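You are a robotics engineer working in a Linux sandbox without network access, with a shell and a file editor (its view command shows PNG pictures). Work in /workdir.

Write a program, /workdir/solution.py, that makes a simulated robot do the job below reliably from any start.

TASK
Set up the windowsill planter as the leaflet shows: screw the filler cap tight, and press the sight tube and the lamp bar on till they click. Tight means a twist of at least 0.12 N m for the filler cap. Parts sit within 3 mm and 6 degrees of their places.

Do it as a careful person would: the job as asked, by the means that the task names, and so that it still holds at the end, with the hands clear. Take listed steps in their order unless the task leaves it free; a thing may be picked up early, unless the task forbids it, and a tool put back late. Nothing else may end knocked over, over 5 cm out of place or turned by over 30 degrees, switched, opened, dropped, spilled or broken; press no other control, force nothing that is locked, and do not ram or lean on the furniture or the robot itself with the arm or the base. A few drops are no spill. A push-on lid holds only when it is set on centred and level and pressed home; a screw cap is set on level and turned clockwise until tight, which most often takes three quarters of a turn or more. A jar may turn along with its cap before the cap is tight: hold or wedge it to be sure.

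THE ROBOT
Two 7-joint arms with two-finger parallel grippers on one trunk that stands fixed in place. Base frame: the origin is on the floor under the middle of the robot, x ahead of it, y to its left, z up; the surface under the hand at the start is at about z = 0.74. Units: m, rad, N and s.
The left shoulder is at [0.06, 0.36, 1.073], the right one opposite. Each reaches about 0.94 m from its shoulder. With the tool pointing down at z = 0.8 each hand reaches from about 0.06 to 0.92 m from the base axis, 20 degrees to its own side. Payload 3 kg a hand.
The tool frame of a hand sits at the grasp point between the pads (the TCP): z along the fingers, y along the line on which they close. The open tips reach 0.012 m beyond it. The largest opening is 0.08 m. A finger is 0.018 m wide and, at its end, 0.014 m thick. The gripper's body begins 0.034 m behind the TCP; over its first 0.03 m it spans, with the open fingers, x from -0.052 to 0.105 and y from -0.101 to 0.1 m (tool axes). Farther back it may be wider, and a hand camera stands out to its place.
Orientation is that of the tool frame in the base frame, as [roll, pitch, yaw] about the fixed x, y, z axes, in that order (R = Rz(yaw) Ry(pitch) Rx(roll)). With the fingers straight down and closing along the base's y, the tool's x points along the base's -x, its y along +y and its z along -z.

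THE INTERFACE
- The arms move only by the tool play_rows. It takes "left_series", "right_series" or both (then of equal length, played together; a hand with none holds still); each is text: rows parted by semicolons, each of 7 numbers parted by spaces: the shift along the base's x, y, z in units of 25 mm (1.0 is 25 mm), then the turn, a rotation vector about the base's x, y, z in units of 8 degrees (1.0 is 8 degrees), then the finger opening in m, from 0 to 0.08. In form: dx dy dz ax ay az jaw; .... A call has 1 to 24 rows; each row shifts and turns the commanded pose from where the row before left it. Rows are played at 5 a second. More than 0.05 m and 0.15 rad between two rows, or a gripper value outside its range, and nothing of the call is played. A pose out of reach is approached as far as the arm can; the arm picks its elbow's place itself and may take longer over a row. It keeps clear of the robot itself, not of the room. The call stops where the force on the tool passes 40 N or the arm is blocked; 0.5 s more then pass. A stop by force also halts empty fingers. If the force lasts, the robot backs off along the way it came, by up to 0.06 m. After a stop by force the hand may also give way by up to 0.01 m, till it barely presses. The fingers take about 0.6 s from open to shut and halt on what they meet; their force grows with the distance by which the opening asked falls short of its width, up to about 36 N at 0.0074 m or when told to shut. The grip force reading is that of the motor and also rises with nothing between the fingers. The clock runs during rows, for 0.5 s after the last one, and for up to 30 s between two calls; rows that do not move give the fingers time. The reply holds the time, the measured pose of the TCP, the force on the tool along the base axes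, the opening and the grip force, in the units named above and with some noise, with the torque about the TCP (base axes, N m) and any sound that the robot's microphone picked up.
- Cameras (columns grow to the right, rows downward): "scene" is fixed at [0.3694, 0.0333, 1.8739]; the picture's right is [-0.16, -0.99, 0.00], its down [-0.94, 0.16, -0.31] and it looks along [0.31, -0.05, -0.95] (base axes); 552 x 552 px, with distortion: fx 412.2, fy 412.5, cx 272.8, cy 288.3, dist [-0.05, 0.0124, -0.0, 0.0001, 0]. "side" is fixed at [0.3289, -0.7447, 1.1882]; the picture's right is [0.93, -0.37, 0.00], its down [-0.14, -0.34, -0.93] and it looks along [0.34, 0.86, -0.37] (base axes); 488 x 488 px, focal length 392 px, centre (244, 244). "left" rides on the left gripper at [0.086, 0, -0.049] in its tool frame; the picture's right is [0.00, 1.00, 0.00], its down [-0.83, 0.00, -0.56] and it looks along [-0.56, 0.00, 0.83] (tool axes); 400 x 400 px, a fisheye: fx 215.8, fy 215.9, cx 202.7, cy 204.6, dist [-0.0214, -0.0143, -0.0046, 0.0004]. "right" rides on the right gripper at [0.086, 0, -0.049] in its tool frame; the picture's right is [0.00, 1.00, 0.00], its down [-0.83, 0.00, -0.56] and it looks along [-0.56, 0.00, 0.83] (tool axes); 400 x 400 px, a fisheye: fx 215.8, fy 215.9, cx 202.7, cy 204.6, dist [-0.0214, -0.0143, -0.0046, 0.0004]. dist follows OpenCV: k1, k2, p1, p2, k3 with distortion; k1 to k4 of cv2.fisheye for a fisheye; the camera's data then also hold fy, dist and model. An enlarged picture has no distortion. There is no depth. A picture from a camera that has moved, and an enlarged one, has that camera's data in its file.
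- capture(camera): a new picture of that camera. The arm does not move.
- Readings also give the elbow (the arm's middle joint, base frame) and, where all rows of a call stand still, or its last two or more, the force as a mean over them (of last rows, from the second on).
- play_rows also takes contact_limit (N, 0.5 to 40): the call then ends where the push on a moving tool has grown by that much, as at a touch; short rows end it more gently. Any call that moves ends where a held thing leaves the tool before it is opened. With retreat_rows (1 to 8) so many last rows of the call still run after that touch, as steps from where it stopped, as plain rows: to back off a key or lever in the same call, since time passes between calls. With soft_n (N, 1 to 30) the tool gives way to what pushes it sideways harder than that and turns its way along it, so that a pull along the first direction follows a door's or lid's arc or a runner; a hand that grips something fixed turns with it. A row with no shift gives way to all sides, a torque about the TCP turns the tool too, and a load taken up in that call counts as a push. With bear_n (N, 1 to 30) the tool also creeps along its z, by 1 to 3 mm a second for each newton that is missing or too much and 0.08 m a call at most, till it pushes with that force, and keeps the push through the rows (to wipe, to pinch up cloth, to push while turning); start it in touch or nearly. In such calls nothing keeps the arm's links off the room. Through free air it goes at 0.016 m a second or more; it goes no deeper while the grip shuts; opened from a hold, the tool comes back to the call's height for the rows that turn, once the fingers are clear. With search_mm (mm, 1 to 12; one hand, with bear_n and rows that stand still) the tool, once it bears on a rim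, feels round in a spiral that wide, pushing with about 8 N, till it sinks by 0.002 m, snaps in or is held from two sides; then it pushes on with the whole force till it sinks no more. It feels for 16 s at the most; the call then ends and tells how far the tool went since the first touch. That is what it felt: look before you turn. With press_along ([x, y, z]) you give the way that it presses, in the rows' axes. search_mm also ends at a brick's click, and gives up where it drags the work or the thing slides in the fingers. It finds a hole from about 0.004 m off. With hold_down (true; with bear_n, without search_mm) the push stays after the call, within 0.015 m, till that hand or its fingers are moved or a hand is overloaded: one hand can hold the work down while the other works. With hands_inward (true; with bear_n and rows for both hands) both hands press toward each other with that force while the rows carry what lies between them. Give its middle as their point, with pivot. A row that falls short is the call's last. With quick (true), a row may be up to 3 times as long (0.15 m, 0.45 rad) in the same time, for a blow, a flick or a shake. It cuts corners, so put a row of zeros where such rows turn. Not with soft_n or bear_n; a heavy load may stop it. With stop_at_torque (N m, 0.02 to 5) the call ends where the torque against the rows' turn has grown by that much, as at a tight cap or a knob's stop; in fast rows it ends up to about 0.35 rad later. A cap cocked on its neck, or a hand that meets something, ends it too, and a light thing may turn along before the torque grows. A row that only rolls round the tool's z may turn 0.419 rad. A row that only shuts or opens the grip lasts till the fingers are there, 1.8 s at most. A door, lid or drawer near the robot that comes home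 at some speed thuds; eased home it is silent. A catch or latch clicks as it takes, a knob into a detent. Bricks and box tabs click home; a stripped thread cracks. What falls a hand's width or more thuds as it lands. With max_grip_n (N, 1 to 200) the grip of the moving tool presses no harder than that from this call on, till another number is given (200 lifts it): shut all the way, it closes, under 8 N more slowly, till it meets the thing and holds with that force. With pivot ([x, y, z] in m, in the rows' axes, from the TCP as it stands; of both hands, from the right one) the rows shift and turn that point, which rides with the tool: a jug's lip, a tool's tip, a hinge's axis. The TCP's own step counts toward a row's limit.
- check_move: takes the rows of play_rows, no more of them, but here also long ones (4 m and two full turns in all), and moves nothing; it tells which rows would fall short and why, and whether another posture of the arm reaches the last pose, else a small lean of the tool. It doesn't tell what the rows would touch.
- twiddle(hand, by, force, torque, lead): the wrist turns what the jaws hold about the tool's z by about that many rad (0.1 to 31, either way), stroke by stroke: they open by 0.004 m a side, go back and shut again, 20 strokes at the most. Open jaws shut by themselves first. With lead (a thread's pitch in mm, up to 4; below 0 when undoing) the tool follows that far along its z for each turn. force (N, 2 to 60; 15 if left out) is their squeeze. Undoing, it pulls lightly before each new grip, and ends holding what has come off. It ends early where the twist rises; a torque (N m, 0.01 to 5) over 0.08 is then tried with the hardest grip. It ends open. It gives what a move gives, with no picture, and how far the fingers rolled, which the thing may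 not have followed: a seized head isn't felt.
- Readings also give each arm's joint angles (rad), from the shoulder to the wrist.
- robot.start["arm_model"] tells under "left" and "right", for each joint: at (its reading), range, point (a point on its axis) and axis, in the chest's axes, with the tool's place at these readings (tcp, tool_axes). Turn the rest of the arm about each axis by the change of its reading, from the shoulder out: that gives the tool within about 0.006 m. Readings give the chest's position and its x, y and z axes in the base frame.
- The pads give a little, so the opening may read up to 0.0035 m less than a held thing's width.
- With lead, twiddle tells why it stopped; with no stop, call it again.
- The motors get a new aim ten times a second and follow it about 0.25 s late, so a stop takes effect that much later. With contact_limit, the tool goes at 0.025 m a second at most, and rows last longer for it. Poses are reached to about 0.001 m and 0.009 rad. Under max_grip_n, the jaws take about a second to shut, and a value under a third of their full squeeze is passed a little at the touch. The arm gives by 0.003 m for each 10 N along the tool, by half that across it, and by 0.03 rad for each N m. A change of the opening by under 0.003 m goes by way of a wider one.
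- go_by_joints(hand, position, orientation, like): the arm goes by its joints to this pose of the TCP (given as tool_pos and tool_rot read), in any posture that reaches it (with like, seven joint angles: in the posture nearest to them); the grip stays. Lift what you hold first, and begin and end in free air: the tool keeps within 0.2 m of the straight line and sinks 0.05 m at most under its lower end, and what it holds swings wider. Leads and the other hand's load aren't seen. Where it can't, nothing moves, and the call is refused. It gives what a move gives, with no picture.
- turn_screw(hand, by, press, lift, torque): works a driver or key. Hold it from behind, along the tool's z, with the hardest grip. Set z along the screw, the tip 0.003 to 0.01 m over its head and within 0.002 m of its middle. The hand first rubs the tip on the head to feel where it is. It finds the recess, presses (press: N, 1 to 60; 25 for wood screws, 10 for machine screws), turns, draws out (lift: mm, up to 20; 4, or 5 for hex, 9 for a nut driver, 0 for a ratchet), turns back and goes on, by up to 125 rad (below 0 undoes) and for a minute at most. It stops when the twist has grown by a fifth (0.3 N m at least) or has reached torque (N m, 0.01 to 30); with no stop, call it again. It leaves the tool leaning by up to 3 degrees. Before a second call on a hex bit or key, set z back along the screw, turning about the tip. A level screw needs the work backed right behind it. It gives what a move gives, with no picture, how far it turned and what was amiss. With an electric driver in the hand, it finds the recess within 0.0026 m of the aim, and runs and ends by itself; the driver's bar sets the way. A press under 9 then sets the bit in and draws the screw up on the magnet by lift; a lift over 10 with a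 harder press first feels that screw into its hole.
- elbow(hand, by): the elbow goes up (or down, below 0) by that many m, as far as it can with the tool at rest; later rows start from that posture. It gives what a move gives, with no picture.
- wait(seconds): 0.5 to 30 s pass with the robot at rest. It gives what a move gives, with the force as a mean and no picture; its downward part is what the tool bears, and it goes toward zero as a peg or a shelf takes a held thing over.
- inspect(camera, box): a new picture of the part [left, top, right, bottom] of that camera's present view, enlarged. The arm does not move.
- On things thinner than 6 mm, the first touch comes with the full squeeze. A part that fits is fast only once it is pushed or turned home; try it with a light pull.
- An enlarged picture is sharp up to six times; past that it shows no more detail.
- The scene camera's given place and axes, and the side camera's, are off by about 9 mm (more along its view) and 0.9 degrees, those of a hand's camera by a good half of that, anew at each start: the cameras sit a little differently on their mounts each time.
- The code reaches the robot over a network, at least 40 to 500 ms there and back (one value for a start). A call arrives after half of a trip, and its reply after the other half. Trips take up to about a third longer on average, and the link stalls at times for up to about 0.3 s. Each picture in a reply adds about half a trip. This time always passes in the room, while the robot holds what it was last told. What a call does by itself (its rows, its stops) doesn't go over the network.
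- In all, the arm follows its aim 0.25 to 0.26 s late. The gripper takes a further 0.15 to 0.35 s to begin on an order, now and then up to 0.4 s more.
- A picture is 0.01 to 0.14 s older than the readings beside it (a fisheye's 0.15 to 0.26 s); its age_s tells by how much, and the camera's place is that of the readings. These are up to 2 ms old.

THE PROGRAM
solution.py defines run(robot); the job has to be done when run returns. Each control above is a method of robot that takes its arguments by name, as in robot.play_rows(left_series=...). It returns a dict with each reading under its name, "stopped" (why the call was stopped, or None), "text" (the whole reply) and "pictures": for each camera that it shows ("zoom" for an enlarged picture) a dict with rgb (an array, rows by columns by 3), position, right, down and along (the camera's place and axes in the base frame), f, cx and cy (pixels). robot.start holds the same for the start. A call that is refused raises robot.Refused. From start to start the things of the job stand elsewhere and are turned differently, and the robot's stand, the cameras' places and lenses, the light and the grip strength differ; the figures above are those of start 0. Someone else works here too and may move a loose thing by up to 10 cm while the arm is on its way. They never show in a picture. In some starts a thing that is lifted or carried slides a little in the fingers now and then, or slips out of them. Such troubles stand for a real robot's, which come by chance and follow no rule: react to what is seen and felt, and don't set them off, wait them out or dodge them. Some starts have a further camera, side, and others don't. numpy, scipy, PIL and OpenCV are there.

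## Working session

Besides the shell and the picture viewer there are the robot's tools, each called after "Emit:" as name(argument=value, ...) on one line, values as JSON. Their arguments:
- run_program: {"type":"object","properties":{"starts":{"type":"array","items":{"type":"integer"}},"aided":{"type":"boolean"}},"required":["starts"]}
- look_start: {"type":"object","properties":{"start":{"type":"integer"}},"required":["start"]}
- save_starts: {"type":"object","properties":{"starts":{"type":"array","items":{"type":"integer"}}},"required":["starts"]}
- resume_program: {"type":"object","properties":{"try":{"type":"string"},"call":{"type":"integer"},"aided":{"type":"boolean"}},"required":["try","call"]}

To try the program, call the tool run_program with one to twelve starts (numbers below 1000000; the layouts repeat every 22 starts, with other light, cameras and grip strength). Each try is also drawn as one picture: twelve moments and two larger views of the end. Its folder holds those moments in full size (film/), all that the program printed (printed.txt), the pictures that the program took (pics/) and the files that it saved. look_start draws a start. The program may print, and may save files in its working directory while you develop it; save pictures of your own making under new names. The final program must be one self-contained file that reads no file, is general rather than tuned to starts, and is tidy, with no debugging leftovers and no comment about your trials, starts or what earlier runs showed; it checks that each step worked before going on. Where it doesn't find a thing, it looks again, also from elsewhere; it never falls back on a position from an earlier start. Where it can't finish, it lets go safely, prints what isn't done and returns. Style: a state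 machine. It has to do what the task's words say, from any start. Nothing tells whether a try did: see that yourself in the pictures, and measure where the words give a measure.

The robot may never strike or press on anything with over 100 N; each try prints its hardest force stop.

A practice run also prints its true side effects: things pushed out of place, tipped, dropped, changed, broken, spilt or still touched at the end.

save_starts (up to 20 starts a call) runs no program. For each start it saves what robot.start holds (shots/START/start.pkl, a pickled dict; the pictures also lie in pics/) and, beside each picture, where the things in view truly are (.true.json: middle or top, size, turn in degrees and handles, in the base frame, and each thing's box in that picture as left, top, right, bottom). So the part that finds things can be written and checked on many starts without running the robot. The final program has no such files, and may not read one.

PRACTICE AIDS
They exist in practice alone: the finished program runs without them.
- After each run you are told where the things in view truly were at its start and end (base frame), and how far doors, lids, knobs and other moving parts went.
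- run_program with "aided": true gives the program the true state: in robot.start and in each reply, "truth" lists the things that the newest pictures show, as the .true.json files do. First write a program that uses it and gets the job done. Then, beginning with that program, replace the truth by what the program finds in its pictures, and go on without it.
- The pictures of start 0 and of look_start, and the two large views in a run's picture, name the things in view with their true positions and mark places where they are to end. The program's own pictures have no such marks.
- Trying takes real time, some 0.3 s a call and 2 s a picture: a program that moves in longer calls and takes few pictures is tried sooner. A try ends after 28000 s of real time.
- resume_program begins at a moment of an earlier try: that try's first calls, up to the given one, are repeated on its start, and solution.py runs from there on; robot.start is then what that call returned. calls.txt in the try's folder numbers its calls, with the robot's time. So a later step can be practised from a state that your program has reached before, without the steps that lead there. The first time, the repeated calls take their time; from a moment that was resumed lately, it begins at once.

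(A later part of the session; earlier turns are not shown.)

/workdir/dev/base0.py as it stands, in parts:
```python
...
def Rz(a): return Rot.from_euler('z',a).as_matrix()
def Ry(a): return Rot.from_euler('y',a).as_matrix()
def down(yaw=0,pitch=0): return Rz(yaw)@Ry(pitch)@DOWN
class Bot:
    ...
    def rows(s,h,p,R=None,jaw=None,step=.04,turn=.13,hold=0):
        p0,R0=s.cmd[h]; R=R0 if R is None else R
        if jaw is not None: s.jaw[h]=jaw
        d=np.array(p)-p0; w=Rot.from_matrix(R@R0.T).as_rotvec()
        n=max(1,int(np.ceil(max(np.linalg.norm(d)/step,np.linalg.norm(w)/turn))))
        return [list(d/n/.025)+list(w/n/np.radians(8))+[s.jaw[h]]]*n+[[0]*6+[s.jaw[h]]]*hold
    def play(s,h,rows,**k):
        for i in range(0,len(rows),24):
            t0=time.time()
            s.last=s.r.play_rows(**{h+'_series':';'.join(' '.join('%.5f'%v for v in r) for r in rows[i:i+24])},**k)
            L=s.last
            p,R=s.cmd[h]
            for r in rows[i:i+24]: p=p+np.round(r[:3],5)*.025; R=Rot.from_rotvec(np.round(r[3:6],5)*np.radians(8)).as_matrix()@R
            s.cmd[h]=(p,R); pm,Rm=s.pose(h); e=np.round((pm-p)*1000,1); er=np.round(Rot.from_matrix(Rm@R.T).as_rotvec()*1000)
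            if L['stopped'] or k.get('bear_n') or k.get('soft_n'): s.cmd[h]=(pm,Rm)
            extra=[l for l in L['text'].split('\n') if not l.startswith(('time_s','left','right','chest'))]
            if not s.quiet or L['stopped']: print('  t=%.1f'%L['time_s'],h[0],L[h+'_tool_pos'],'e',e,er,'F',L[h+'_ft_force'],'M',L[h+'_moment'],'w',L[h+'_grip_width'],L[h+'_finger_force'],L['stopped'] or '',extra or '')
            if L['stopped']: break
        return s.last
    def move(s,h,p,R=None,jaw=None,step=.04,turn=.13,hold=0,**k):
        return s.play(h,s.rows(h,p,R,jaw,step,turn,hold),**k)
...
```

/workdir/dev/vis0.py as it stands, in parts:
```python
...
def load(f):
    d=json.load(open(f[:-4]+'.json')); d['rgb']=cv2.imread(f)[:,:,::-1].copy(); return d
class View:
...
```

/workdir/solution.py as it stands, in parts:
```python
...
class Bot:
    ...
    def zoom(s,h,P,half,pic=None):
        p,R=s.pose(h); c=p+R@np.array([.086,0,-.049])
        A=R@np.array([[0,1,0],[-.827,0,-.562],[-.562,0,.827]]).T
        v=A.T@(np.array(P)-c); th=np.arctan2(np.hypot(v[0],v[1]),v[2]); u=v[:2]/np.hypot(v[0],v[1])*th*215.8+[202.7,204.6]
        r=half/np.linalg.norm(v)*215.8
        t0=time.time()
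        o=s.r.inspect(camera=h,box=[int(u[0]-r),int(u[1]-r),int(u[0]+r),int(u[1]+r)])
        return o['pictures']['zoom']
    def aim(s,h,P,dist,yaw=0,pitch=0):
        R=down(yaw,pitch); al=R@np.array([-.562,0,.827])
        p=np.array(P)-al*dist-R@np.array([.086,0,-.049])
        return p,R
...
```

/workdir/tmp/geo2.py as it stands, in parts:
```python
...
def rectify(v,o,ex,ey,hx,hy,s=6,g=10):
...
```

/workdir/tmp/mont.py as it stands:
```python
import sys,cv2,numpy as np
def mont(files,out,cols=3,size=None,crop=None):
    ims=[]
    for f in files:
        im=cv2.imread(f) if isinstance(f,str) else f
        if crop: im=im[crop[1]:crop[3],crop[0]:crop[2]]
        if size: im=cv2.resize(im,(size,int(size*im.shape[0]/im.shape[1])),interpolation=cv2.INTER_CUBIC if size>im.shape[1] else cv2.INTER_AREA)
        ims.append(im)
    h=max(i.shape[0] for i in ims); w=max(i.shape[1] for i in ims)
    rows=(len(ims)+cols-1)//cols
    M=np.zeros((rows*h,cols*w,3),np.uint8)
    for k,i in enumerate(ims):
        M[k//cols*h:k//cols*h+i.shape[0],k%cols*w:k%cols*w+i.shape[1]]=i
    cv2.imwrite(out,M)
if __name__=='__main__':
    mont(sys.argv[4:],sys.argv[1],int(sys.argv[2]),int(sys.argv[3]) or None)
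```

View /workdir/tmp/m1.png

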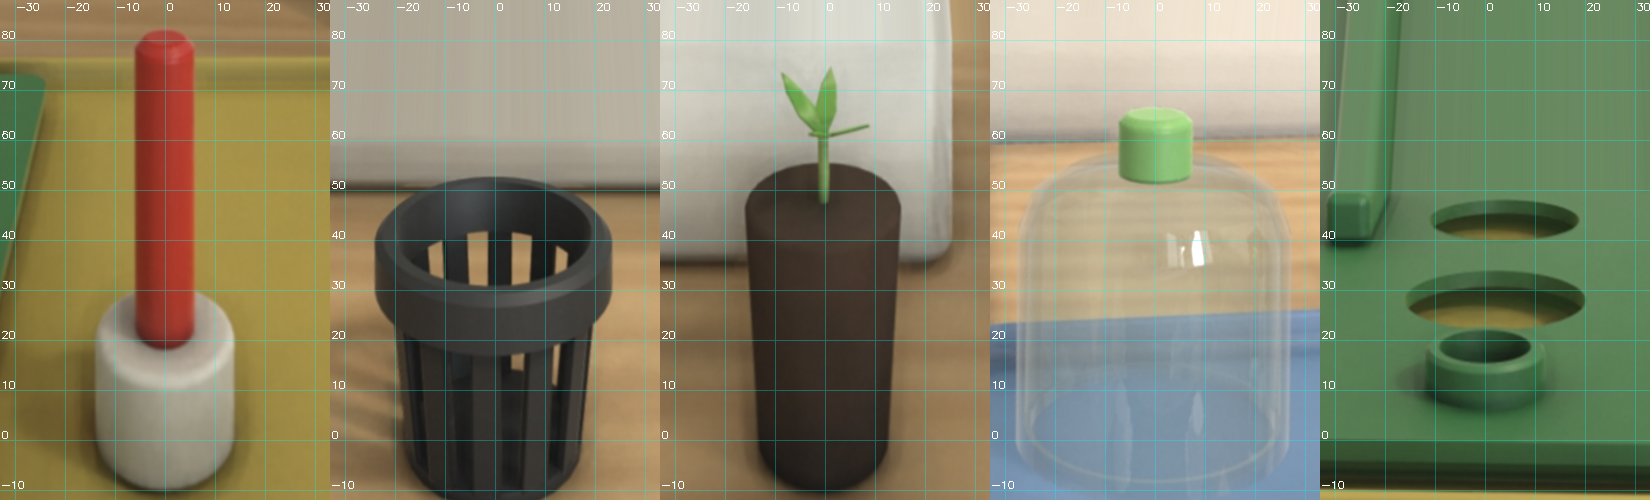

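View /workdir/tmp/m2.png

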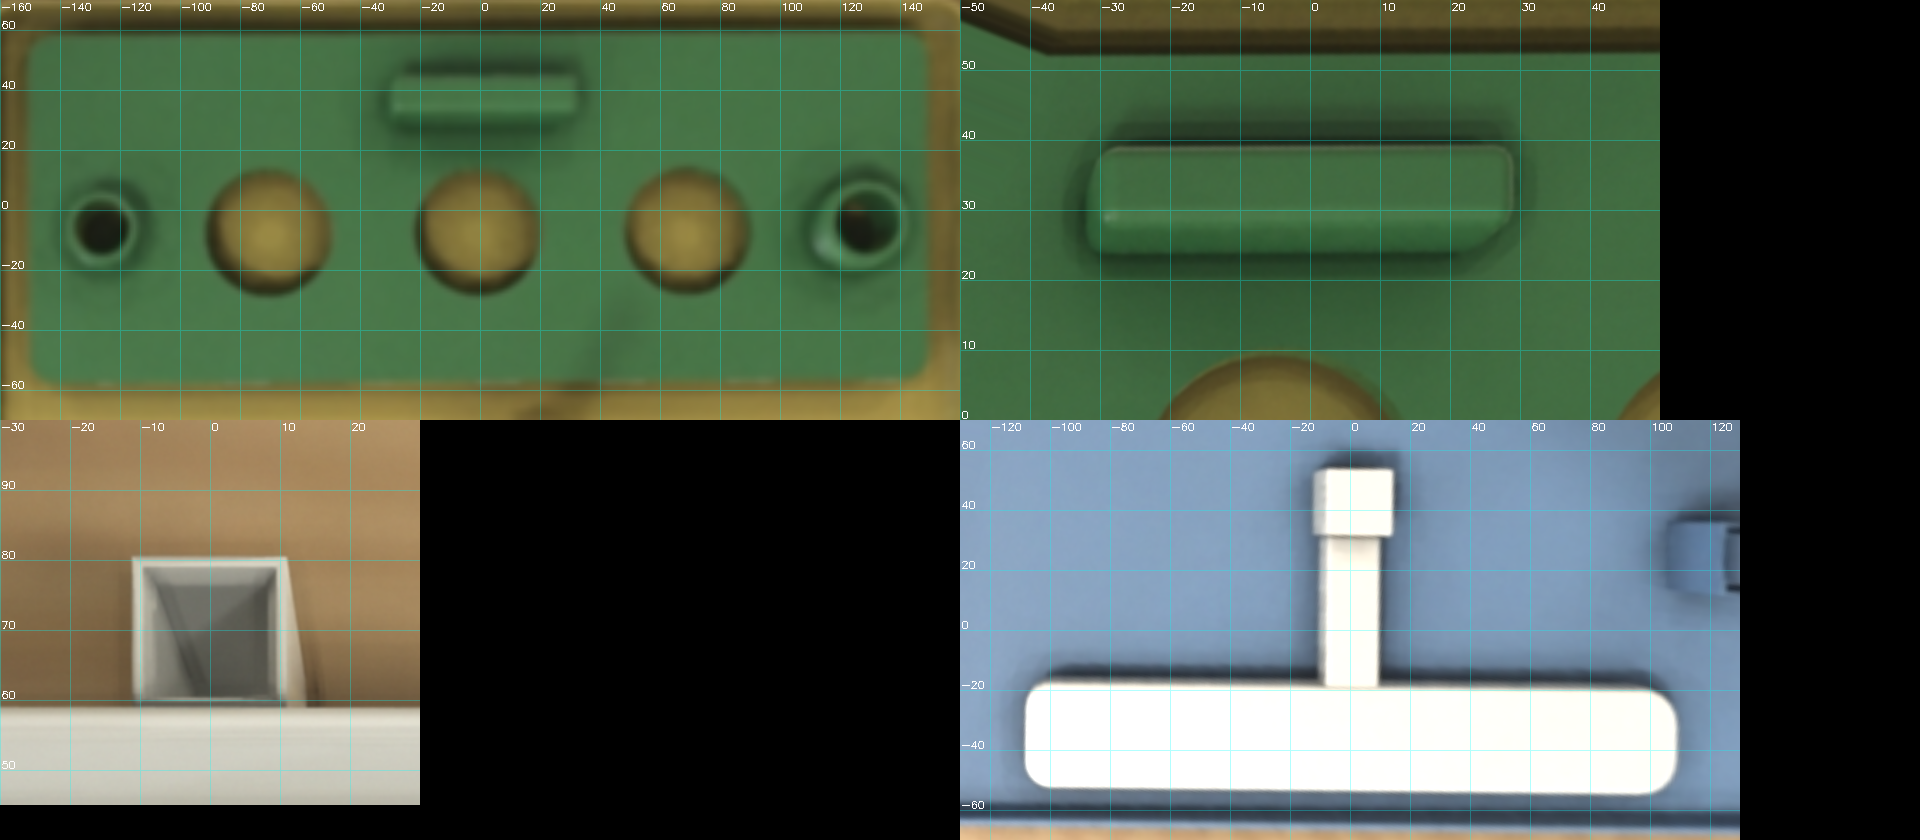

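```bash
cd /workdir; cat dev/base0.py > solution.py; cat >> solution.py <<'E'
def run(robot):
    b=Bot(robot); h='right'
    S=robot.start['pictures']['side']; print({k:v for k,v in S.items() if k!='rgb'})
    def side(P,half):
        v=np.array([S['right'],S['down'],S['along']])@(np.array(P)-S['position']); u=v[:2]/v[2]*S['f']+[S['cx'],S['cy']]; r=half/v[2]*S['f']
        robot.inspect(camera='side',box=[int(u[0]-r),int(u[1]-r),int(u[0]+r),int(u[1]+r)])
    c=np.array(S['position']); al=np.array(S['along']); d=al[:2]/np.linalg.norm(al[:2]); a=np.arctan2(d[1],d[0])
    P=np.array([*(c[:2]+d*.65),c[2]-.1]); print(P,a)
    b.move('left',[.45,.55,1.05])
    for yaw,jaw in((a-np.pi/2,.08),(a,.08),(a,0.0),(a-np.pi/2,0.02)):
        b.move(h,P,down(yaw),jaw,hold=4); side(P+[0,0,.08],.15); side(P+[0,0,.02],.065)
    b.move(h,[.4,-.25,.9],down(),.08)
    for jaw in(.08,.04,0.0):
        b.move(h,[.4,-.25,.765],down(),jaw,hold=3); b.move(h,[.4,-.25,.745],step=.002,contact_limit=3); b.play(h,[[0]*6+[jaw]]*3)
    b.move(h,[.5,-.25,1.],down(),.08)
    def chk(path):
        p,R=b.cmd[h]; rows=[]
        for q,Q in path:
            rows.append(list((np.array(q)-p)/.025)+list(Rot.from_matrix(Q@R.T).as_rotvec()/np.radians(8))+[.08]); p,R=np.array(q),Q
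        t=time.time(); o=robot.check_move(right_series=';'.join(' '.join('%.5f'%v for v in r) for r in rows)); print(o['text'],'rt %.1f'%(time.time()-t),list(o))
    for tilt in(0,.3,.6,.75,.87,1.0):
        Q=Ry(-tilt)@down(np.pi); print('tilt',tilt)
        chk([([.6,-.36,1.],down(1.5)),([.6,-.36,1.],down(np.pi)),([.7,-.36,.9],Q),([1.0,-.36,.8],Q)])
    for y in(-2.4,3.9):
        chk([([.6,-.36,.9],down(y/2)),([.6,-.36,.9],down(y))])
    chk([([.5,-.1,.8],down()),([.5,.4,.8],down())]);chk([([.5,-.1,.8],down()),([.1,-.1,.8],down())])
E
```

```text
(no output)
```

Emit:
run_program(starts=[1], aided=true)

```text
start 1: the program crashed; ended at 5 s after 3 calls; force stops 0; side effects: none; picture: runs/008_start1/film.png
truly, at the start (base frame, m): planter tank middle [0.664, 0.136, 0.77], turned -92.0 degrees; level float middle [0.482, 0.288, 0.78], turned 41.0 degrees; planter deck middle [0.667, 0.513, 0.756], turned 0.0 degrees; net pot middle [0.679, 0.349, 0.765], turned -6.0 degrees; seedling middle [0.515, -0.008, 0.774], turned 87.0 degrees; seedling dome middle [0.362, -0.034, 0.772], turned -158.0 degrees; net pot middle [0.77, 0.391, 0.765], turned 67.0 degrees; seedling middle [0.634, -0.138, 0.778], turned 125.0 degrees; seedling dome middle [0.793, -0.014, 0.772], turned 35.0 degrees; net pot middle [0.787, 0.191, 0.761], turned 119.0 degrees; seedling middle [0.812, -0.297, 0.778], turned -77.0 degrees; seedling dome middle [0.452, 0.002, 0.772], turned 91.0 degrees; lamp post middle [0.787, -0.22, 0.845], turned -90.0 degrees; sight tube middle [0.522, 0.081, 0.765], turned 10.0 degrees; filler cap middle [0.46, 0.166, 0.748], turned -110.0 degrees; lamp bar middle [0.662, -0.246, 0.753], turned 0.0 degrees
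truly, at the end (base frame, m): planter tank middle [0.664, 0.136, 0.77], turned -92.0 degrees; level float middle [0.482, 0.288, 0.78], turned 41.0 degrees; planter deck middle [0.667, 0.513, 0.756], turned 0.0 degrees; net pot middle [0.679, 0.349, 0.765], turned -6.0 degrees; seedling middle [0.515, -0.008, 0.774], turned 87.0 degrees; seedling dome middle [0.362, -0.034, 0.772], turned -158.0 degrees; net pot middle [0.77, 0.391, 0.765], turned 67.0 degrees; seedling middle [0.634, -0.138, 0.778], turned 125.0 degrees; seedling dome middle [0.793, -0.014, 0.772], turned 35.0 degrees; net pot middle [0.787, 0.191, 0.761], turned 119.0 degrees; seedling middle [0.812, -0.297, 0.778], turned -77.0 degrees; seedling dome middle [0.452, 0.002, 0.772], turned 91.0 degrees; lamp post middle [0.787, -0.22, 0.845], turned -90.0 degrees; sight tube middle [0.522, 0.081, 0.765], turned 10.0 degrees; filler cap middle [0.46, 0.166, 0.748], turned -110.0 degrees; lamp bar middle [0.662, -0.246, 0.753], turned 0.0 degrees
{'position': array([ 0.0594, -0.6024,  1.2807]), 'right': array([ 0.7184, -0.6956,  0.    ]), 'down': array([-0.3041, -0.3141, -0.8994]), 'along': array([ 0.6256,  0.6462, -0.4372]), 'f': 484.1, 'cx': 244.0, 'cy': 244.0, 'age_s': 0.127}
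[ 0.51151541 -0.13539716  1.1807    ] 0.8015942624289651
  t=2.4 l [0.4519, 0.5491, 1.0472] e [ 1.9 -0.9 -2.8] [-1.  0.  0.] F [-0.6, -0.9, 0.5] M [0.0, 0.01, -0.01] w 0.0799 0.2  
  t=5.0 r [0.5124, -0.1342, 1.177] e [ 0.9  1.2 -3.7] [ 2. -3.  2.] F [0.5, 0.3, -0.3] M [0.02, 0.0, 0.0] w 0.0799 0.0  
Traceback (most recent call last):
  File "solution.py", line 55, in run
    b.move(h,P,down(yaw),jaw,hold=4); side(P+[0,0,.08],.15); side(P+[0,0,.02],.065)
                                      ~~~~^^^^^^^^^^^^^^^^^
  File "solution.py", line 50, in side
    robot.inspect(camera='side',box=[int(u[0]-r),int(u[1]-r),int(u[0]+r),int(u[1]+r)])
    ~~~~~~~~~~~~~^^^^^^^^^^^^^^^^^^^^^^^^^^^^^^^^^^^^^^^^^^^^^^^^^^^^^^^^^^^^^^^^^^^^^
Refused: -95 is not a number from 0 to 488
```

```bash
cd /workdir; head -22 runs/008_start1/printed.txt | cut -c1-330; python tmp/mont.py tmp/m1.png 4 0 runs/008_start1/pics/*zoom.png
```

```text
{'position': array([ 0.0594, -0.6024,  1.2807]), 'right': array([ 0.7184, -0.6956,  0.    ]), 'down': array([-0.3041, -0.3141, -0.8994]), 'along': array([ 0.6256,  0.6462, -0.4372]), 'f': 484.1, 'cx': 244.0, 'cy': 244.0, 'age_s': 0.127}
[ 0.51151541 -0.13539716  1.1807    ] 0.8015942624289651
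  t=2.4 l [0.4519, 0.5491, 1.0472] e [ 1.9 -0.9 -2.8] [-1.  0.  0.] F [-0.6, -0.9, 0.5] M [0.0, 0.01, -0.01] w 0.0799 0.2  
  t=5.0 r [0.5124, -0.1342, 1.177] e [ 0.9  1.2 -3.7] [ 2. -3.  2.] F [0.5, 0.3, -0.3] M [0.02, 0.0, 0.0] w 0.0799 0.0  
Traceback (most recent call last):
  File "solution.py", line 55, in run
    b.move(h,P,down(yaw),jaw,hold=4); side(P+[0,0,.08],.15); side(P+[0,0,.02],.065)
                                      ~~~~^^^^^^^^^^^^^^^^^
  File "solution.py", line 50, in side
    robot.inspect(camera='side',box=[int(u[0]-r),int(u[1]-r),int(u[0]+r),int(u[1]+r)])
    ~~~~~~~~~~~~~^^^^^^^^^^^^^^^^^^^^^^^^^^^^^^^^^^^^^^^^^^^^^^^^^^^^^^^^^^^^^^^^^^^^^
Refused: -95 is not a number from 0 to 488[ WARN:0@0.017] global loadsave.cpp:275 findDecoder imread_('runs/008_start1/pics/*zoom.png'): can't open/read file: check file path/integrity
Traceback (most recent call last):
  File "/workdir/tmp/mont.py", line 16, in <module>
    mont(sys.argv[4:],sys.argv[1],int(sys.argv[2]),int(sys.argv[3]) or None)
    ~~~~^^^^^^^^^^^^^^^^^^^^^^^^^^^^^^^^^^^^^^^^^^^^^^^^^^^^^^^^^^^^^^^^^^^^
  File "/workdir/tmp/mont.py", line 9, in mont
    h=max(i.shape[0] for i in ims); w=max(i.shape[1] for i in ims)
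  File "/workdir/tmp/mont.py", line 9, in <genexpr>
    h=max(i.shape[0] for i in ims); w=max(i.shape[1] for i in ims)
          ^^^^^^^
AttributeError: 'NoneType' object has no attribute 'shape'
```

View /workdir/tmp/m1.png

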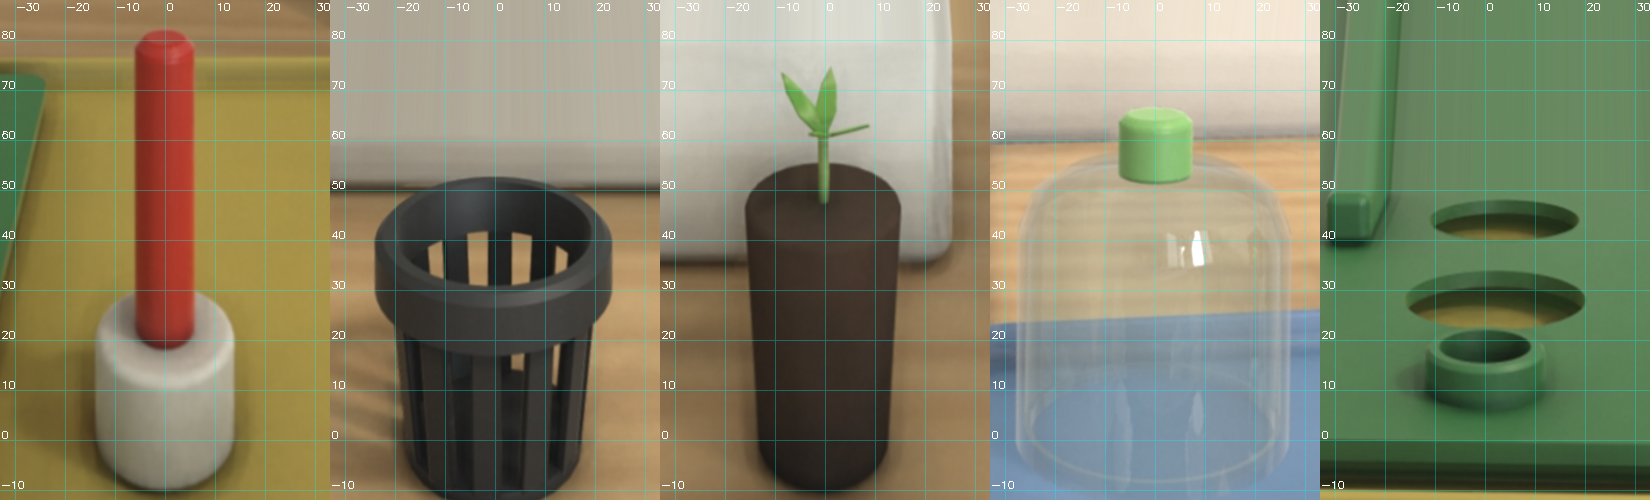

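```bash
cd /workdir; python - <<'E'
s=open('solution.py').read()
a=s.index("    S=robot.start['pictures']['side']"); c=s.index("    b.move(h,[.4,-.25,.9],down(),.08)")
s=s[:a]+"""    P=np.array([.55,-.25,1.03])
    b.move('right',P); b.move('left',*b.aim('left',P+[0,0,.03],.5,-np.pi/2,-.8))
    for yaw,jaw in((0,.08),(np.pi/2,.08),(np.pi/2,0.0),(np.pi,0.02)):
        b.move(h,P,down(yaw),jaw,hold=4); b.zoom('left',P+[0,0,.1],.17); b.zoom('left',P+[0,0,.03],.075)
"""+s[c:]
open('solution.py','w').write(s)
E
```

```text
(no output)
```

Emit:
run_program(starts=[1], aided=true)

```text
start 1: the program ran to its end; ended at 44 s after 36 calls; force stops 1, the hardest at 40 N; side effects: none; picture: runs/009_start1/film.png
truly, at the start (base frame, m): planter tank middle [0.664, 0.136, 0.77], turned -92.0 degrees; level float middle [0.482, 0.288, 0.78], turned 41.0 degrees; planter deck middle [0.667, 0.513, 0.756], turned 0.0 degrees; net pot middle [0.679, 0.349, 0.765], turned -6.0 degrees; seedling middle [0.515, -0.008, 0.774], turned 87.0 degrees; seedling dome middle [0.362, -0.034, 0.772], turned -158.0 degrees; net pot middle [0.77, 0.391, 0.765], turned 67.0 degrees; seedling middle [0.634, -0.138, 0.778], turned 125.0 degrees; seedling dome middle [0.793, -0.014, 0.772], turned 35.0 degrees; net pot middle [0.787, 0.191, 0.761], turned 119.0 degrees; seedling middle [0.812, -0.297, 0.778], turned -77.0 degrees; seedling dome middle [0.452, 0.002, 0.772], turned 91.0 degrees; lamp post middle [0.787, -0.22, 0.845], turned -90.0 degrees; sight tube middle [0.522, 0.081, 0.765], turned 10.0 degrees; filler cap middle [0.46, 0.166, 0.748], turned -110.0 degrees; lamp bar middle [0.662, -0.246, 0.753], turned 0.0 degrees
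truly, at the end (base frame, m): planter tank middle [0.664, 0.136, 0.77], turned -92.0 degrees; level float middle [0.482, 0.288, 0.78], turned 41.0 degrees; planter deck middle [0.667, 0.513, 0.756], turned 0.0 degrees; net pot middle [0.679, 0.349, 0.765], turned -6.0 degrees; seedling middle [0.515, -0.008, 0.774], turned 87.0 degrees; seedling dome middle [0.362, -0.034, 0.772], turned -158.0 degrees; net pot middle [0.77, 0.391, 0.765], turned 67.0 degrees; seedling middle [0.634, -0.138, 0.778], turned 125.0 degrees; seedling dome middle [0.793, -0.014, 0.772], turned 35.0 degrees; net pot middle [0.787, 0.191, 0.761], turned 119.0 degrees; seedling middle [0.812, -0.297, 0.778], turned -77.0 degrees; seedling dome middle [0.452, 0.002, 0.772], turned 91.0 degrees; lamp post middle [0.787, -0.22, 0.845], turned -90.0 degrees; sight tube middle [0.522, 0.081, 0.765], turned 10.0 degrees; filler cap middle [0.46, 0.166, 0.748], turned -110.0 degrees; lamp bar middle [0.662, -0.246, 0.753], turned 0.0 degrees
 row's line, as far along as the tool got ['stops so far: 1, the hardest at 40 N', "stopped in row 8 (right hand): the force on the tool changed by as much as was asked; the commanded pose now lies on the row's line, as far along as the tool got"]
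  t=40.9 r [0.3997, -0.2497, 0.7523] e [0.1 0.  0. ] [0. 0. 0.] F [0.2, -0.3, -0.6] M [0.03, 0.01, 0.01] w 0.0 30.4  ['stops so far: 1, the hardest at 40 N']
  t=42.9 r [0.4996, -0.2494, 1.0019] e [-0.4  0.6  1.9] [ 4. -0. -2.] F [0.6, -0.2, 0.3] M [-0.02, 0.01, 0.01] w 0.0798 0.2  ['stops so far: 1, the hardest at 40 N']
tilt 0
right hand would fall short: row 4 (row 4: the arm is stretched; short by 0.139 m and 0.0 rad; no clear posture reaches the last pose from here) rt 1.2 ['stopped', 'text', 'right hand would fall short', 'truth', 'pictures']
tilt 0.3
right hand would fall short: row 4 (row 4: the arm is stretched; short by 0.082 m and 0.0 rad; no clear posture reaches the last pose from here) rt 1.1 ['stopped', 'text', 'right hand would fall short', 'truth', 'pictures']
tilt 0.6
right hand would fall short: row 4 (row 4: the arm is stretched; short by 0.044 m and 0.0 rad; no clear posture reaches the last pose from here) rt 1.1 ['stopped', 'text', 'right hand would fall short', 'truth', 'pictures']
tilt 0.75
right hand would fall short: row 4 (row 4: the arm is stretched; short by 0.036 m and 0.0 rad; no clear posture reaches the last pose from here) rt 1.1 ['stopped', 'text', 'right hand would fall short', 'truth', 'pictures']
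tilt 0.87
right hand would fall short: row 4 (row 4: the arm is stretched; short by 0.033 m and 0.0 rad; no clear posture reaches the last pose from here) rt 1.2 ['stopped', 'text', 'right hand would fall short', 'truth', 'pictures']
tilt 1.0
right hand would fall short: row 4 (row 4: joint 2 at its end (1 is at the shoulder); short by 0.041 m and 0.0 rad; no clear posture reaches the last pose from here) rt 1.1 ['stopped', 'text', 'right hand would fall short', 'truth', 'pictures']
every row is in reach rt 0.3 ['stopped', 'text', 'every row is in reach', 'truth', 'pictures']
every row is in reach rt 0.3 ['stopped', 'text', 'every row is in reach', 'truth', 'pictures']
right hand would fall short: row 2 (row 2: the arm is stretched; short by 0.088 m and 0.0 rad; no clear posture reaches the last pose from here) rt 0.9 ['stopped', 'text', 'right hand would fall short', 'truth', 'pictures']
every row is in reach rt 0.8 ['stopped', 'text', 'every row is in reach', 'truth', 'pictures']
```

```bash
cd /workdir; head -22 runs/009_start1/printed.txt | cut -c1-250; cat > tmp/g3.py <<'E'
from geo2 import *
Z=[View(load(f),np.array([0,0,0,0,0,0.])) for f in sorted(glob.glob('runs/009_start1/pics/*zoom.png'))]
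ims=[]
for k in(0,2,4,6): ims.append(rectify(Z[k],[.55,-.25,1.03],[1,0,0],[0,0,1],(-130,130),(-30,260),1.6,20))
for k in(1,3,5,7): ims.append(rectify(Z[k],[.55,-.25,1.03],[1,0,0],[0,0,1],(-70,70),(-30,100),3,10))
mont(ims,'tmp/m1.png',4)
E
python tmp/g3.py
```

```text
  t=1.2 r [0.5508, -0.2525, 1.0301] e [ 0.8 -2.5  0.1] [ 1. -2.  0.] F [-0.3, -0.5, -0.6] M [0.02, 0.02, 0.04] w 0.0799 0.0  
  t=4.7 l [0.5503, 0.1475, 1.1759] e [0.3 0.2 1.8] [-3. -2. -2.] F [-0.2, -0.2, 0.9] M [0.03, -0.01, 0.0] w 0.0799 0.1  
  t=6.4 r [0.5513, -0.2511, 1.0302] e [ 1.3 -1.1  0.2] [0. 0. 1.] F [1.1, -0.5, 0.8] M [-0.01, -0.02, 0.05] w 0.0799 0.0  
  t=10.9 r [0.5506, -0.25, 1.0301] e [0.6 0.  0.1] [-2.  4. -3.] F [0.6, 0.6, 0.2] M [0.02, 0.0, -0.03] w 0.0799 0.0  
  t=13.8 r [0.5506, -0.2501, 1.0302] e [ 0.6 -0.1  0.2] [-2.  4. -3.] F [-0.6, 0.2, 0.6] M [0.02, 0.0, 0.01] w 0.0 29.0  
  t=18.3 r [0.5502, -0.2491, 1.0299] e [ 0.2  0.9 -0.1] [-0. -2. -5.] F [-0.5, 0.0, -0.4] M [-0.02, -0.03, 0.01] w 0.0197 0.0  
  t=24.2 r [0.4075, -0.2501, 0.9059] e [ 1.5 -0.1  0.7] [-4. -3. -7.] F [0.2, 1.1, -0.5] M [-0.01, -0.01, 0.03] w 0.0801 0.1  
  t=25.1 r [0.4012, -0.2504, 0.8984] e [ 1.2 -0.4 -1.6] [-6. -3. -6.] F [0.0, 0.8, -1.1] M [-0.01, -0.02, 0.05] w 0.0801 0.1  
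  t=27.2 r [0.3998, -0.2521, 0.7634] e [-0.2 -2.1 -1.6] [ 0. -0. -4.] F [0.6, 0.8, 0.0] M [-0.02, 0.01, 0.01] w 0.0801 0.0  
  t=29.4 r [0.4002, -0.25, 0.7526] e [0.2 0.  7.6] [ 0.  2. -4.] F [0.3, -0.2, -0.2] M [0.01, 0.0, -0.01] w 0.0801 0.0 stopped in row 8 (right hand): the force on the tool passed its limit at 40 N (the readings are from after the stop); the commanded
  t=30.6 r [0.4001, -0.2501, 0.7527] e [-0.1 -0.1  0.1] [-0. -2. -0.] F [0.0, 0.3, -0.4] M [-0.01, -0.02, -0.02] w 0.0801 0.1  ['stops so far: 1, the hardest at 40 N']
  t=32.1 r [0.4017, -0.2506, 0.7647] e [ 1.7 -0.6 -0.3] [ 0. -0. -4.] F [0.5, -0.7, 0.6] M [-0.03, 0.04, 0.02] w 0.04 0.1  ['stops so far: 1, the hardest at 40 N']
  t=34.5 r [0.4007, -0.2503, 0.7524] e [ 0.7 -0.3  7.4] [ 0. -0. -6.] F [0.1, 0.2, 0.4] M [-0.01, -0.01, 0.0] w 0.04 0.0 stopped in row 9 (right hand): the force on the tool changed by as much as was asked; the commanded pose now lies on the row's li
  t=35.8 r [0.4007, -0.2502, 0.7524] e [0.  0.1 0. ] [-0. -0.  2.] F [-0.5, 0.8, 0.8] M [0.02, 0.03, 0.02] w 0.04 0.1  ['stops so far: 1, the hardest at 40 N']
  t=37.3 r [0.3989, -0.25, 0.7652] e [-1.1  0.   0.2] [1. 0. 6.] F [-1.0, 0.8, 0.7] M [-0.06, 0.01, 0.01] w 0.0 30.3  ['stops so far: 1, the hardest at 40 N']
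  t=39.6 r [0.3996, -0.2497, 0.7523] e [-0.4  0.3  7.3] [1. 0. 6.] F [-0.4, 0.0, -0.6] M [0.0, -0.02, -0.02] w 0.0 30.1 stopped in row 8 (right hand): the force on the tool changed by as much as was asked; the commanded pose now lies on the row's lin
  t=40.9 r [0.3997, -0.2497, 0.7523] e [0.1 0.  0. ] [0. 0. 0.] F [0.2, -0.3, -0.6] M [0.03, 0.01, 0.01] w 0.0 30.4  ['stops so far: 1, the hardest at 40 N']
  t=42.9 r [0.4996, -0.2494, 1.0019] e [-0.4  0.6  1.9] [ 4. -0. -2.] F [0.6, -0.2, 0.3] M [-0.02, 0.01, 0.01] w 0.0798 0.2  ['stops so far: 1, the hardest at 40 N']
tilt 0
right hand would fall short: row 4 (row 4: the arm is stretched; short by 0.139 m and 0.0 rad; no clear posture reaches the last pose from here) rt 1.2 ['stopped', 'text', 'right hand would fall short', 'truth', 'pictures']
tilt 0.3
right hand would fall short: row 4 (row 4: the arm is stretched; short by 0.082 m and 0.0 rad; no clear posture reaches the last pose from here) rt 1.1 ['stopped', 'text', 'right hand would fall short', 'truth', 'pictures']
[    2.46     3.75    -3.25     0.16    -2.89    10.26   646.35   133.97 -1583.05   150.      58.11    60.84   148.42    56.02] 0.21916888423466782
```

View /workdir/tmp/m1.png

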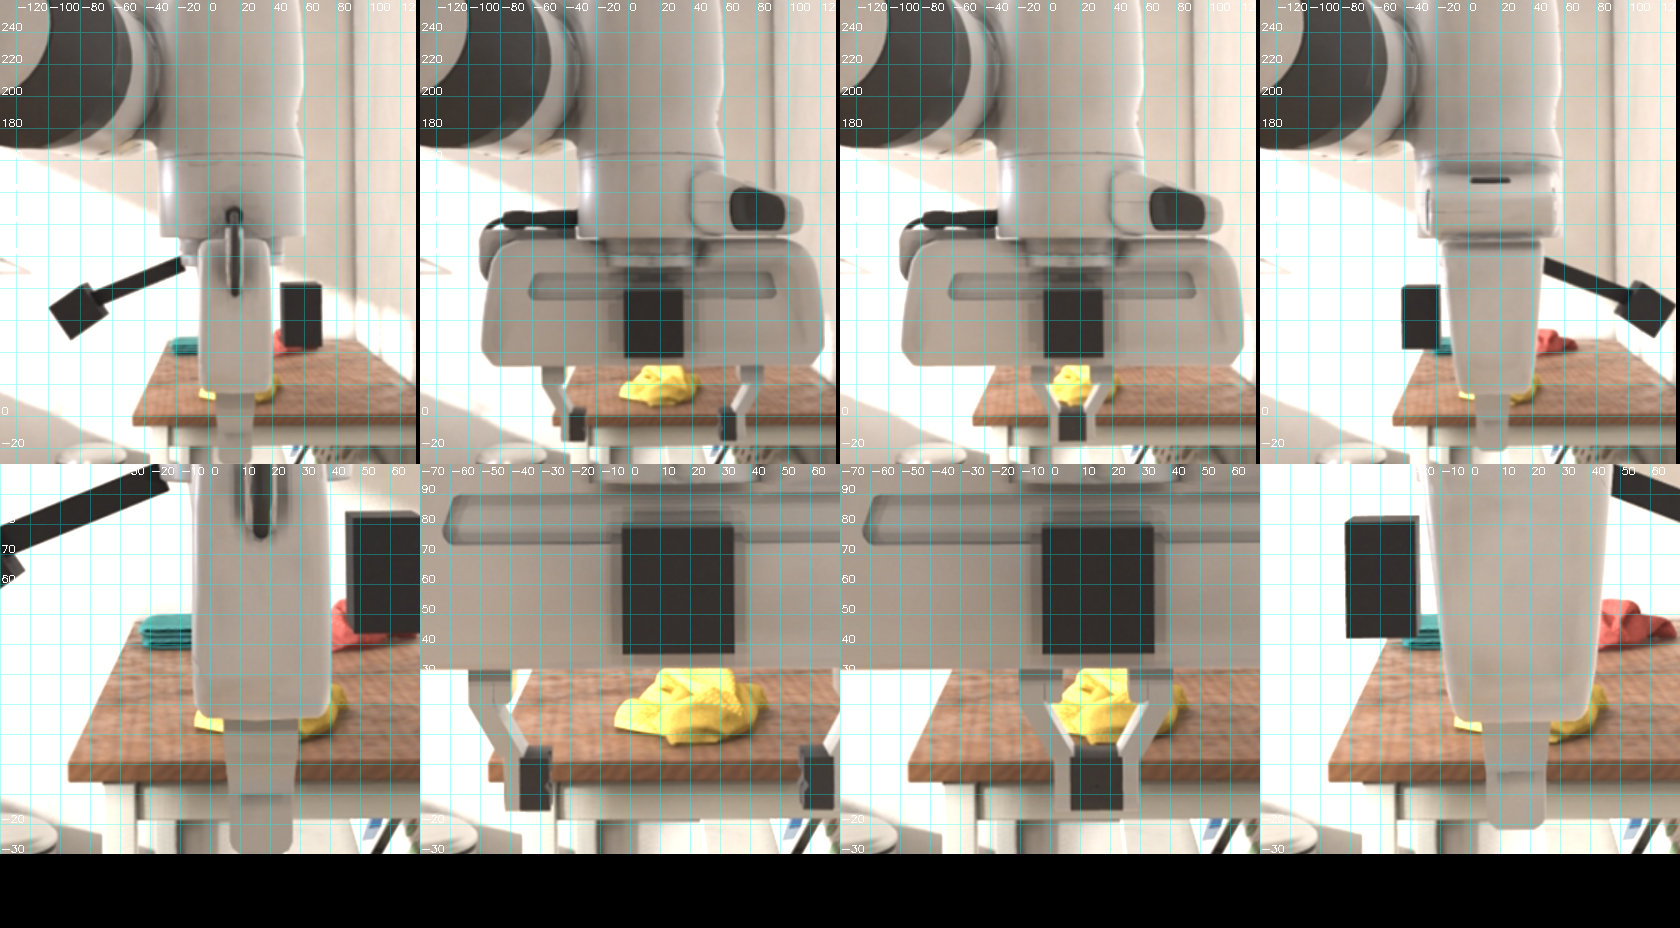

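```bash
cd /workdir; python - <<'E'
s=open('dev/base0.py').read()
s=s.replace("""            if L['stopped'] or k.get('bear_n') or k.get('soft_n'): s.cmd[h]=(pm,Rm)""","""            if L['stopped'] or k.get('bear_n') or k.get('soft_n') or abs(e).max()>8: s.cmd[h]=(pm,R if abs(er).max()<20 else Rm)""")
s=s.replace("if not l.startswith(('time_s','left','right','chest'))]","if not l.startswith(('time_s','left_','right_','chest','stops so','stopped in','left joints','right joints'))]")
s=s.replace("L['stopped'] or '',extra or '')","(L['stopped'] or '')[:90],extra or '')")
s+='''
    def tell(s,*names):
        T=s.r.capture(camera='scene')['truth']
        print('   TRUTH',[(t['name'],t['centre'],t['yaw'],t['tilt'],t['foot_top_z']) for t in T if t['name'].split()[-1] in names])
    def over(s,h,p,yaw,z=.93,jaw=None):
        q=s.cmd[h][0]; s.quiet=True
        if q[2]<z: s.move(h,[q[0],q[1],z],step=.03)
        s.move(h,[p[0],p[1],z],down(yaw),jaw); s.quiet=False
    def pick(s,h,p,yaw,jaw,z=.93,**k):
        s.over(h,p,yaw,z,jaw); s.quiet=True
        s.move(h,np.array(p)+[0,0,.008],step=.03); s.quiet=False; s.move(h,p,step=.004)
        s.jaw[h]=0; s.play(h,[[0]*7],**k)
    def release(s,h,jaw):
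        s.jaw[h]=jaw; s.play(h,[[0]*6+[jaw]]*2)
'''
open('dev/base0.py','w').write(s)
E
cat dev/base0.py > solution.py; cat >> solution.py <<'E'
def run(robot):
    b=Bot(robot); h='left'; ty=np.radians(-89.7)
    tk=lambda x,y,z:np.array([.6446,.135,.74])+Rz(ty)@np.array([x,y,z])
    def under(h,half):
        o='left' if h=='right' else 'right'; sg=1 if h=='left' else -1
        P=np.array([.55,.1*sg,1.2]); q=b.cmd[h][0]; b.quiet=True
        b.move(h,[q[0],q[1],max(q[2],1.0)],step=.03); b.zoom(h,b.cmd[h][0]+[0,0,-.02],.055); b.move(h,P,hold=2); b.zoom(o,P+[0,0,-.015],half); b.quiet=False
    b.move('right',*b.aim('right',[.55,.1,1.19],.36,np.pi/2,-1.4))
    b.pick(h,[.6735,.4372,.744+.066],0,.04)
    b.over(h,tk(-.124,-.0075,0),ty); b.zoom(h,b.cmd[h][0]+[0,0,-.03],.06)
    b.move(h,tk(-.124,-.0075,.066+.025)); b.move(h,tk(-.124,-.0075,.066),step=.002,contact_limit=2); b.release(h,.03)
    b.over(h,[.6555,.567],0); b.tell('float','tank')
    dy=np.radians(.85); dk=lambda x,y,z:np.array([.6555,.5333,.744])+Rz(dy)@np.array([x,y,z])
    b.pick(h,dk(0,.034,.0245),dy,.035)
    b.over(h,dk(0,.034,0),dy); b.tell('deck'); b.over(h,[.6,.3],ty); under(h,.17); b.zoom('right',[.52,.0,1.18],.05)
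    b.over(h,tk(0,.034,0),ty); b.tell('deck')
    b.move(h,tk(0,.034,.055+.0245+.033)); b.move(h,tk(0,.034,.055+.0245+.012),step=.003,contact_limit=3);b.move(h,tk(0,.034,.055+.0245-.004),step=.001,contact_limit=3)
    b.release(h,.035); b.over(h,[.7,.3],0); b.tell('deck','tank','float')
    b.pick(h,[.8043,.1172,.78],0,.05); under(h,.04)
    b.over(h,tk(-.124,-.0075,0),ty,.95); b.move(h,tk(-.124,-.0075,.066+.04+.025)); b.move(h,tk(-.124,-.0075,.066+.04+.011),step=.003,contact_limit=3)
    for i in range(14): b.play(h,[[0,0,-.04,0,0,0,0]]+[[0]*7]*2)
    b.release(h,.05); b.over(h,[.5,.3],0); b.tell('deck','tank','tube')
    b.pick(h,[.474,.2955,.7545],0,.06); under(h,.04)
    b.over(h,tk(.124,-.0075,0),ty+1.5); b.move(h,tk(.124,-.0075,.066+.0145+.018)); b.move(h,tk(.124,-.0075,.066+.0145),step=.001,contact_limit=3)
    for i in range(10):
        b.play(h,[[0,0,0,0,0,-.75,0]]*4,bear_n=3,stop_at_torque=.2)
        if b.last['stopped']: break
    b.release(h,.06); b.over(h,[.5,.2],0); b.tell('deck','tank','cap')
E
```

```text
(no output)
```

Emit:
run_program(starts=[8], aided=true)

```text
start 8: the program ran to its end; ended at 133 s after 92 calls; force stops 0; side effects: none; picture: runs/010_start8/film.png
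truly, at the start (base frame, m): planter tank middle [0.657, 0.135, 0.77], turned -90.0 degrees; level float middle [0.673, 0.437, 0.784], turned 13.0 degrees; planter deck middle [0.656, 0.533, 0.756], turned 1.0 degrees; net pot middle [0.787, 0.271, 0.761], turned -172.0 degrees; seedling middle [0.419, -0.01, 0.774], turned -33.0 degrees; seedling dome middle [0.796, 0.047, 0.772], turned 87.0 degrees; net pot middle [0.489, 0.15, 0.761], turned 116.0 degrees; seedling middle [0.534, 0.017, 0.774], turned -164.0 degrees; seedling dome middle [0.392, -0.152, 0.772], turned -157.0 degrees; net pot middle [0.59, 0.384, 0.765], turned 13.0 degrees; seedling middle [0.849, -0.196, 0.774], turned 48.0 degrees; seedling dome middle [0.795, -0.099, 0.776], turned 167.0 degrees; lamp post middle [0.787, -0.22, 0.845], turned -90.0 degrees; sight tube middle [0.804, 0.117, 0.765], turned -67.0 degrees; filler cap middle [0.474, 0.295, 0.748], turned -15.0 degrees; lamp bar middle [0.662, -0.246, 0.753], turned 0.0 degrees
truly, at the end (base frame, m): planter tank middle [0.659, 0.135, 0.77], turned -90.0 degrees; level float middle [0.637, 0.26, 0.785], turned -76.0 degrees; planter deck middle [0.647, 0.134, 0.807], turned -90.0 degrees; net pot middle [0.787, 0.271, 0.761], turned -172.0 degrees; seedling middle [0.419, -0.01, 0.774], turned -33.0 degrees; seedling dome middle [0.796, 0.047, 0.772], turned 87.0 degrees; net pot middle [0.489, 0.15, 0.761], turned 116.0 degrees; seedling middle [0.534, 0.017, 0.774], turned -164.0 degrees; seedling dome middle [0.392, -0.152, 0.772], turned -157.0 degrees; net pot middle [0.59, 0.384, 0.765], turned 13.0 degrees; seedling middle [0.849, -0.196, 0.774], turned 48.0 degrees; seedling dome middle [0.795, -0.099, 0.776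], turned 167.0 degrees; lamp post middle [0.787, -0.22, 0.845], turned -90.0 degrees; sight tube middle [0.638, 0.258, 0.83], turned -158.0 degrees; filler cap middle [0.64, 0.01, 0.819], turned 101.0 degrees; lamp bar middle [0.662, -0.246, 0.753], turned 0.0 degrees
[0.6369, 0.2584, 0.8431] e [ 0.4 -0.6  0.1] [-0.  2. -2.] F [0.2, -0.2, -0.2] M [0.01, 0.0, 0.03] w 0.0492 0.0  
   TRUTH [('planter tank', [0.658, 0.135, 0.77], -90.0, 0, [0.74, 0.801]), ('planter deck', [0.646, 0.135, 0.807], -90.0, 0, [0.795, 0.819]), ('sight tube', [0.637, 0.259, 0.83], -158.0, 0, [0.805, 0.855])]
  t=99.9 l [0.475, 0.2956, 0.7546] e [1.  0.1 0.1] [ 2. -0. -2.] F [-0.2, -0.7, -0.3] M [-0.03, -0.01, -0.02] w 0.0595 0.1  
  t=102.0 l [0.475, 0.2956, 0.7547] e [1.  0.1 0.2] [ 2. -0. -2.] F [-0.2, -0.7, 0.4] M [0.04, -0.02, 0.0] w 0.0339 45.2  
  t=110.7 l [0.639, 0.0117, 0.8388] e [1.3 0.7 0.3] [-0.  3. -1.] F [0.1, -0.2, 1.3] M [0.01, -0.02, -0.02] w 0.0339 44.7  
  t=114.2 l [0.639, 0.0116, 0.8274] e [1.3 0.6 6.9] [ 2.  2. -1.] F [0.2, -0.6, 0.0] M [0.04, -0.06, 0.01] w 0.0339 44.8 stopped in row 15 (left hand): the force on the tool changed by as much as was asked; the  
  t=115.7 l [0.6388, 0.0113, 0.8272] e [-0.2 -0.3 -0.2] [ 1. -1. -4.] F [-0.8, -1.5, 4.7] M [-0.05, 0.03, -0.02] w 0.0339 44.9  
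  t=117.0 l [0.6386, 0.0115, 0.8269] e [-0.2  0.2 -0.3] [ 3. -0. -4.] F [-1.0, 0.3, 2.6] M [0.03, 0.0, 0.01] w 0.0339 44.5  
  t=118.5 l [0.6386, 0.0112, 0.8268] e [ 0.  -0.3 -0.1] [ 3. -3. -4.] F [0.4, -0.5, 3.1] M [-0.03, 0.0, -0.01] w 0.0339 45.1  
  t=119.8 l [0.6384, 0.0114, 0.8266] e [-0.2  0.2 -0.2] [-1. -4. -3.] F [0.0, -2.1, 2.9] M [-0.01, 0.01, 0.01] w 0.0339 45.3  
  t=121.2 l [0.639, 0.0115, 0.8264] e [ 0.6  0.1 -0.2] [ 1. -2.  1.] F [-1.6, 0.6, 2.9] M [0.02, -0.02, 0.02] w 0.0339 45.1  
  t=122.6 l [0.6385, 0.0117, 0.8264] e [-0.5  0.2  0. ] [-0. -3.  1.] F [-0.4, 0.2, 2.6] M [0.0, 0.05, 0.0] w 0.0339 44.8  
  t=124.0 l [0.6383, 0.0112, 0.8262] e [-0.2 -0.5 -0.2] [-1. -2. -1.] F [-1.4, -0.1, 3.3] M [-0.03, 0.05, -0.03] w 0.0339 44.8  
  t=125.5 l [0.6388, 0.0118, 0.8261] e [ 0.5  0.6 -0.1] [-2.  0.  1.] F [-1.6, 0.4, 2.0] M [-0.02, 0.04, 0.0] w 0.0339 44.7  
  t=126.9 l [0.6389, 0.0115, 0.8259] e [ 0.1 -0.3 -0.2] [-2.  0. -0.] F [-0.1, 0.4, 2.7] M [0.0, -0.01, 0.02] w 0.0339 45.4  
  t=128.3 l [0.6387, 0.0116, 0.8255] e [-0.2  0.1 -0.4] [-2.  1. -3.] F [-0.5, 1.8, 2.5] M [0.04, 0.04, 0.02] w 0.0339 44.9  
  t=129.7 l [0.6387, 0.0117, 0.8246] e [ 0.   0.1 -0.9] [-2.  1. -1.] F [-0.6, 0.1, 0.9] M [0.04, 0.01, 0.04] w 0.0599 0.0  
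   TRUTH [('planter tank', [0.659, 0.135, 0.77], -90.0, 0, [0.74, 0.801]), ('planter deck', [0.647, 0.134, 0.807], -90.0, 0, [0.795, 0.819]), ('filler cap', [0.64, 0.01, 0.819], 101.0, 0, [0.811, 0.827])]
```

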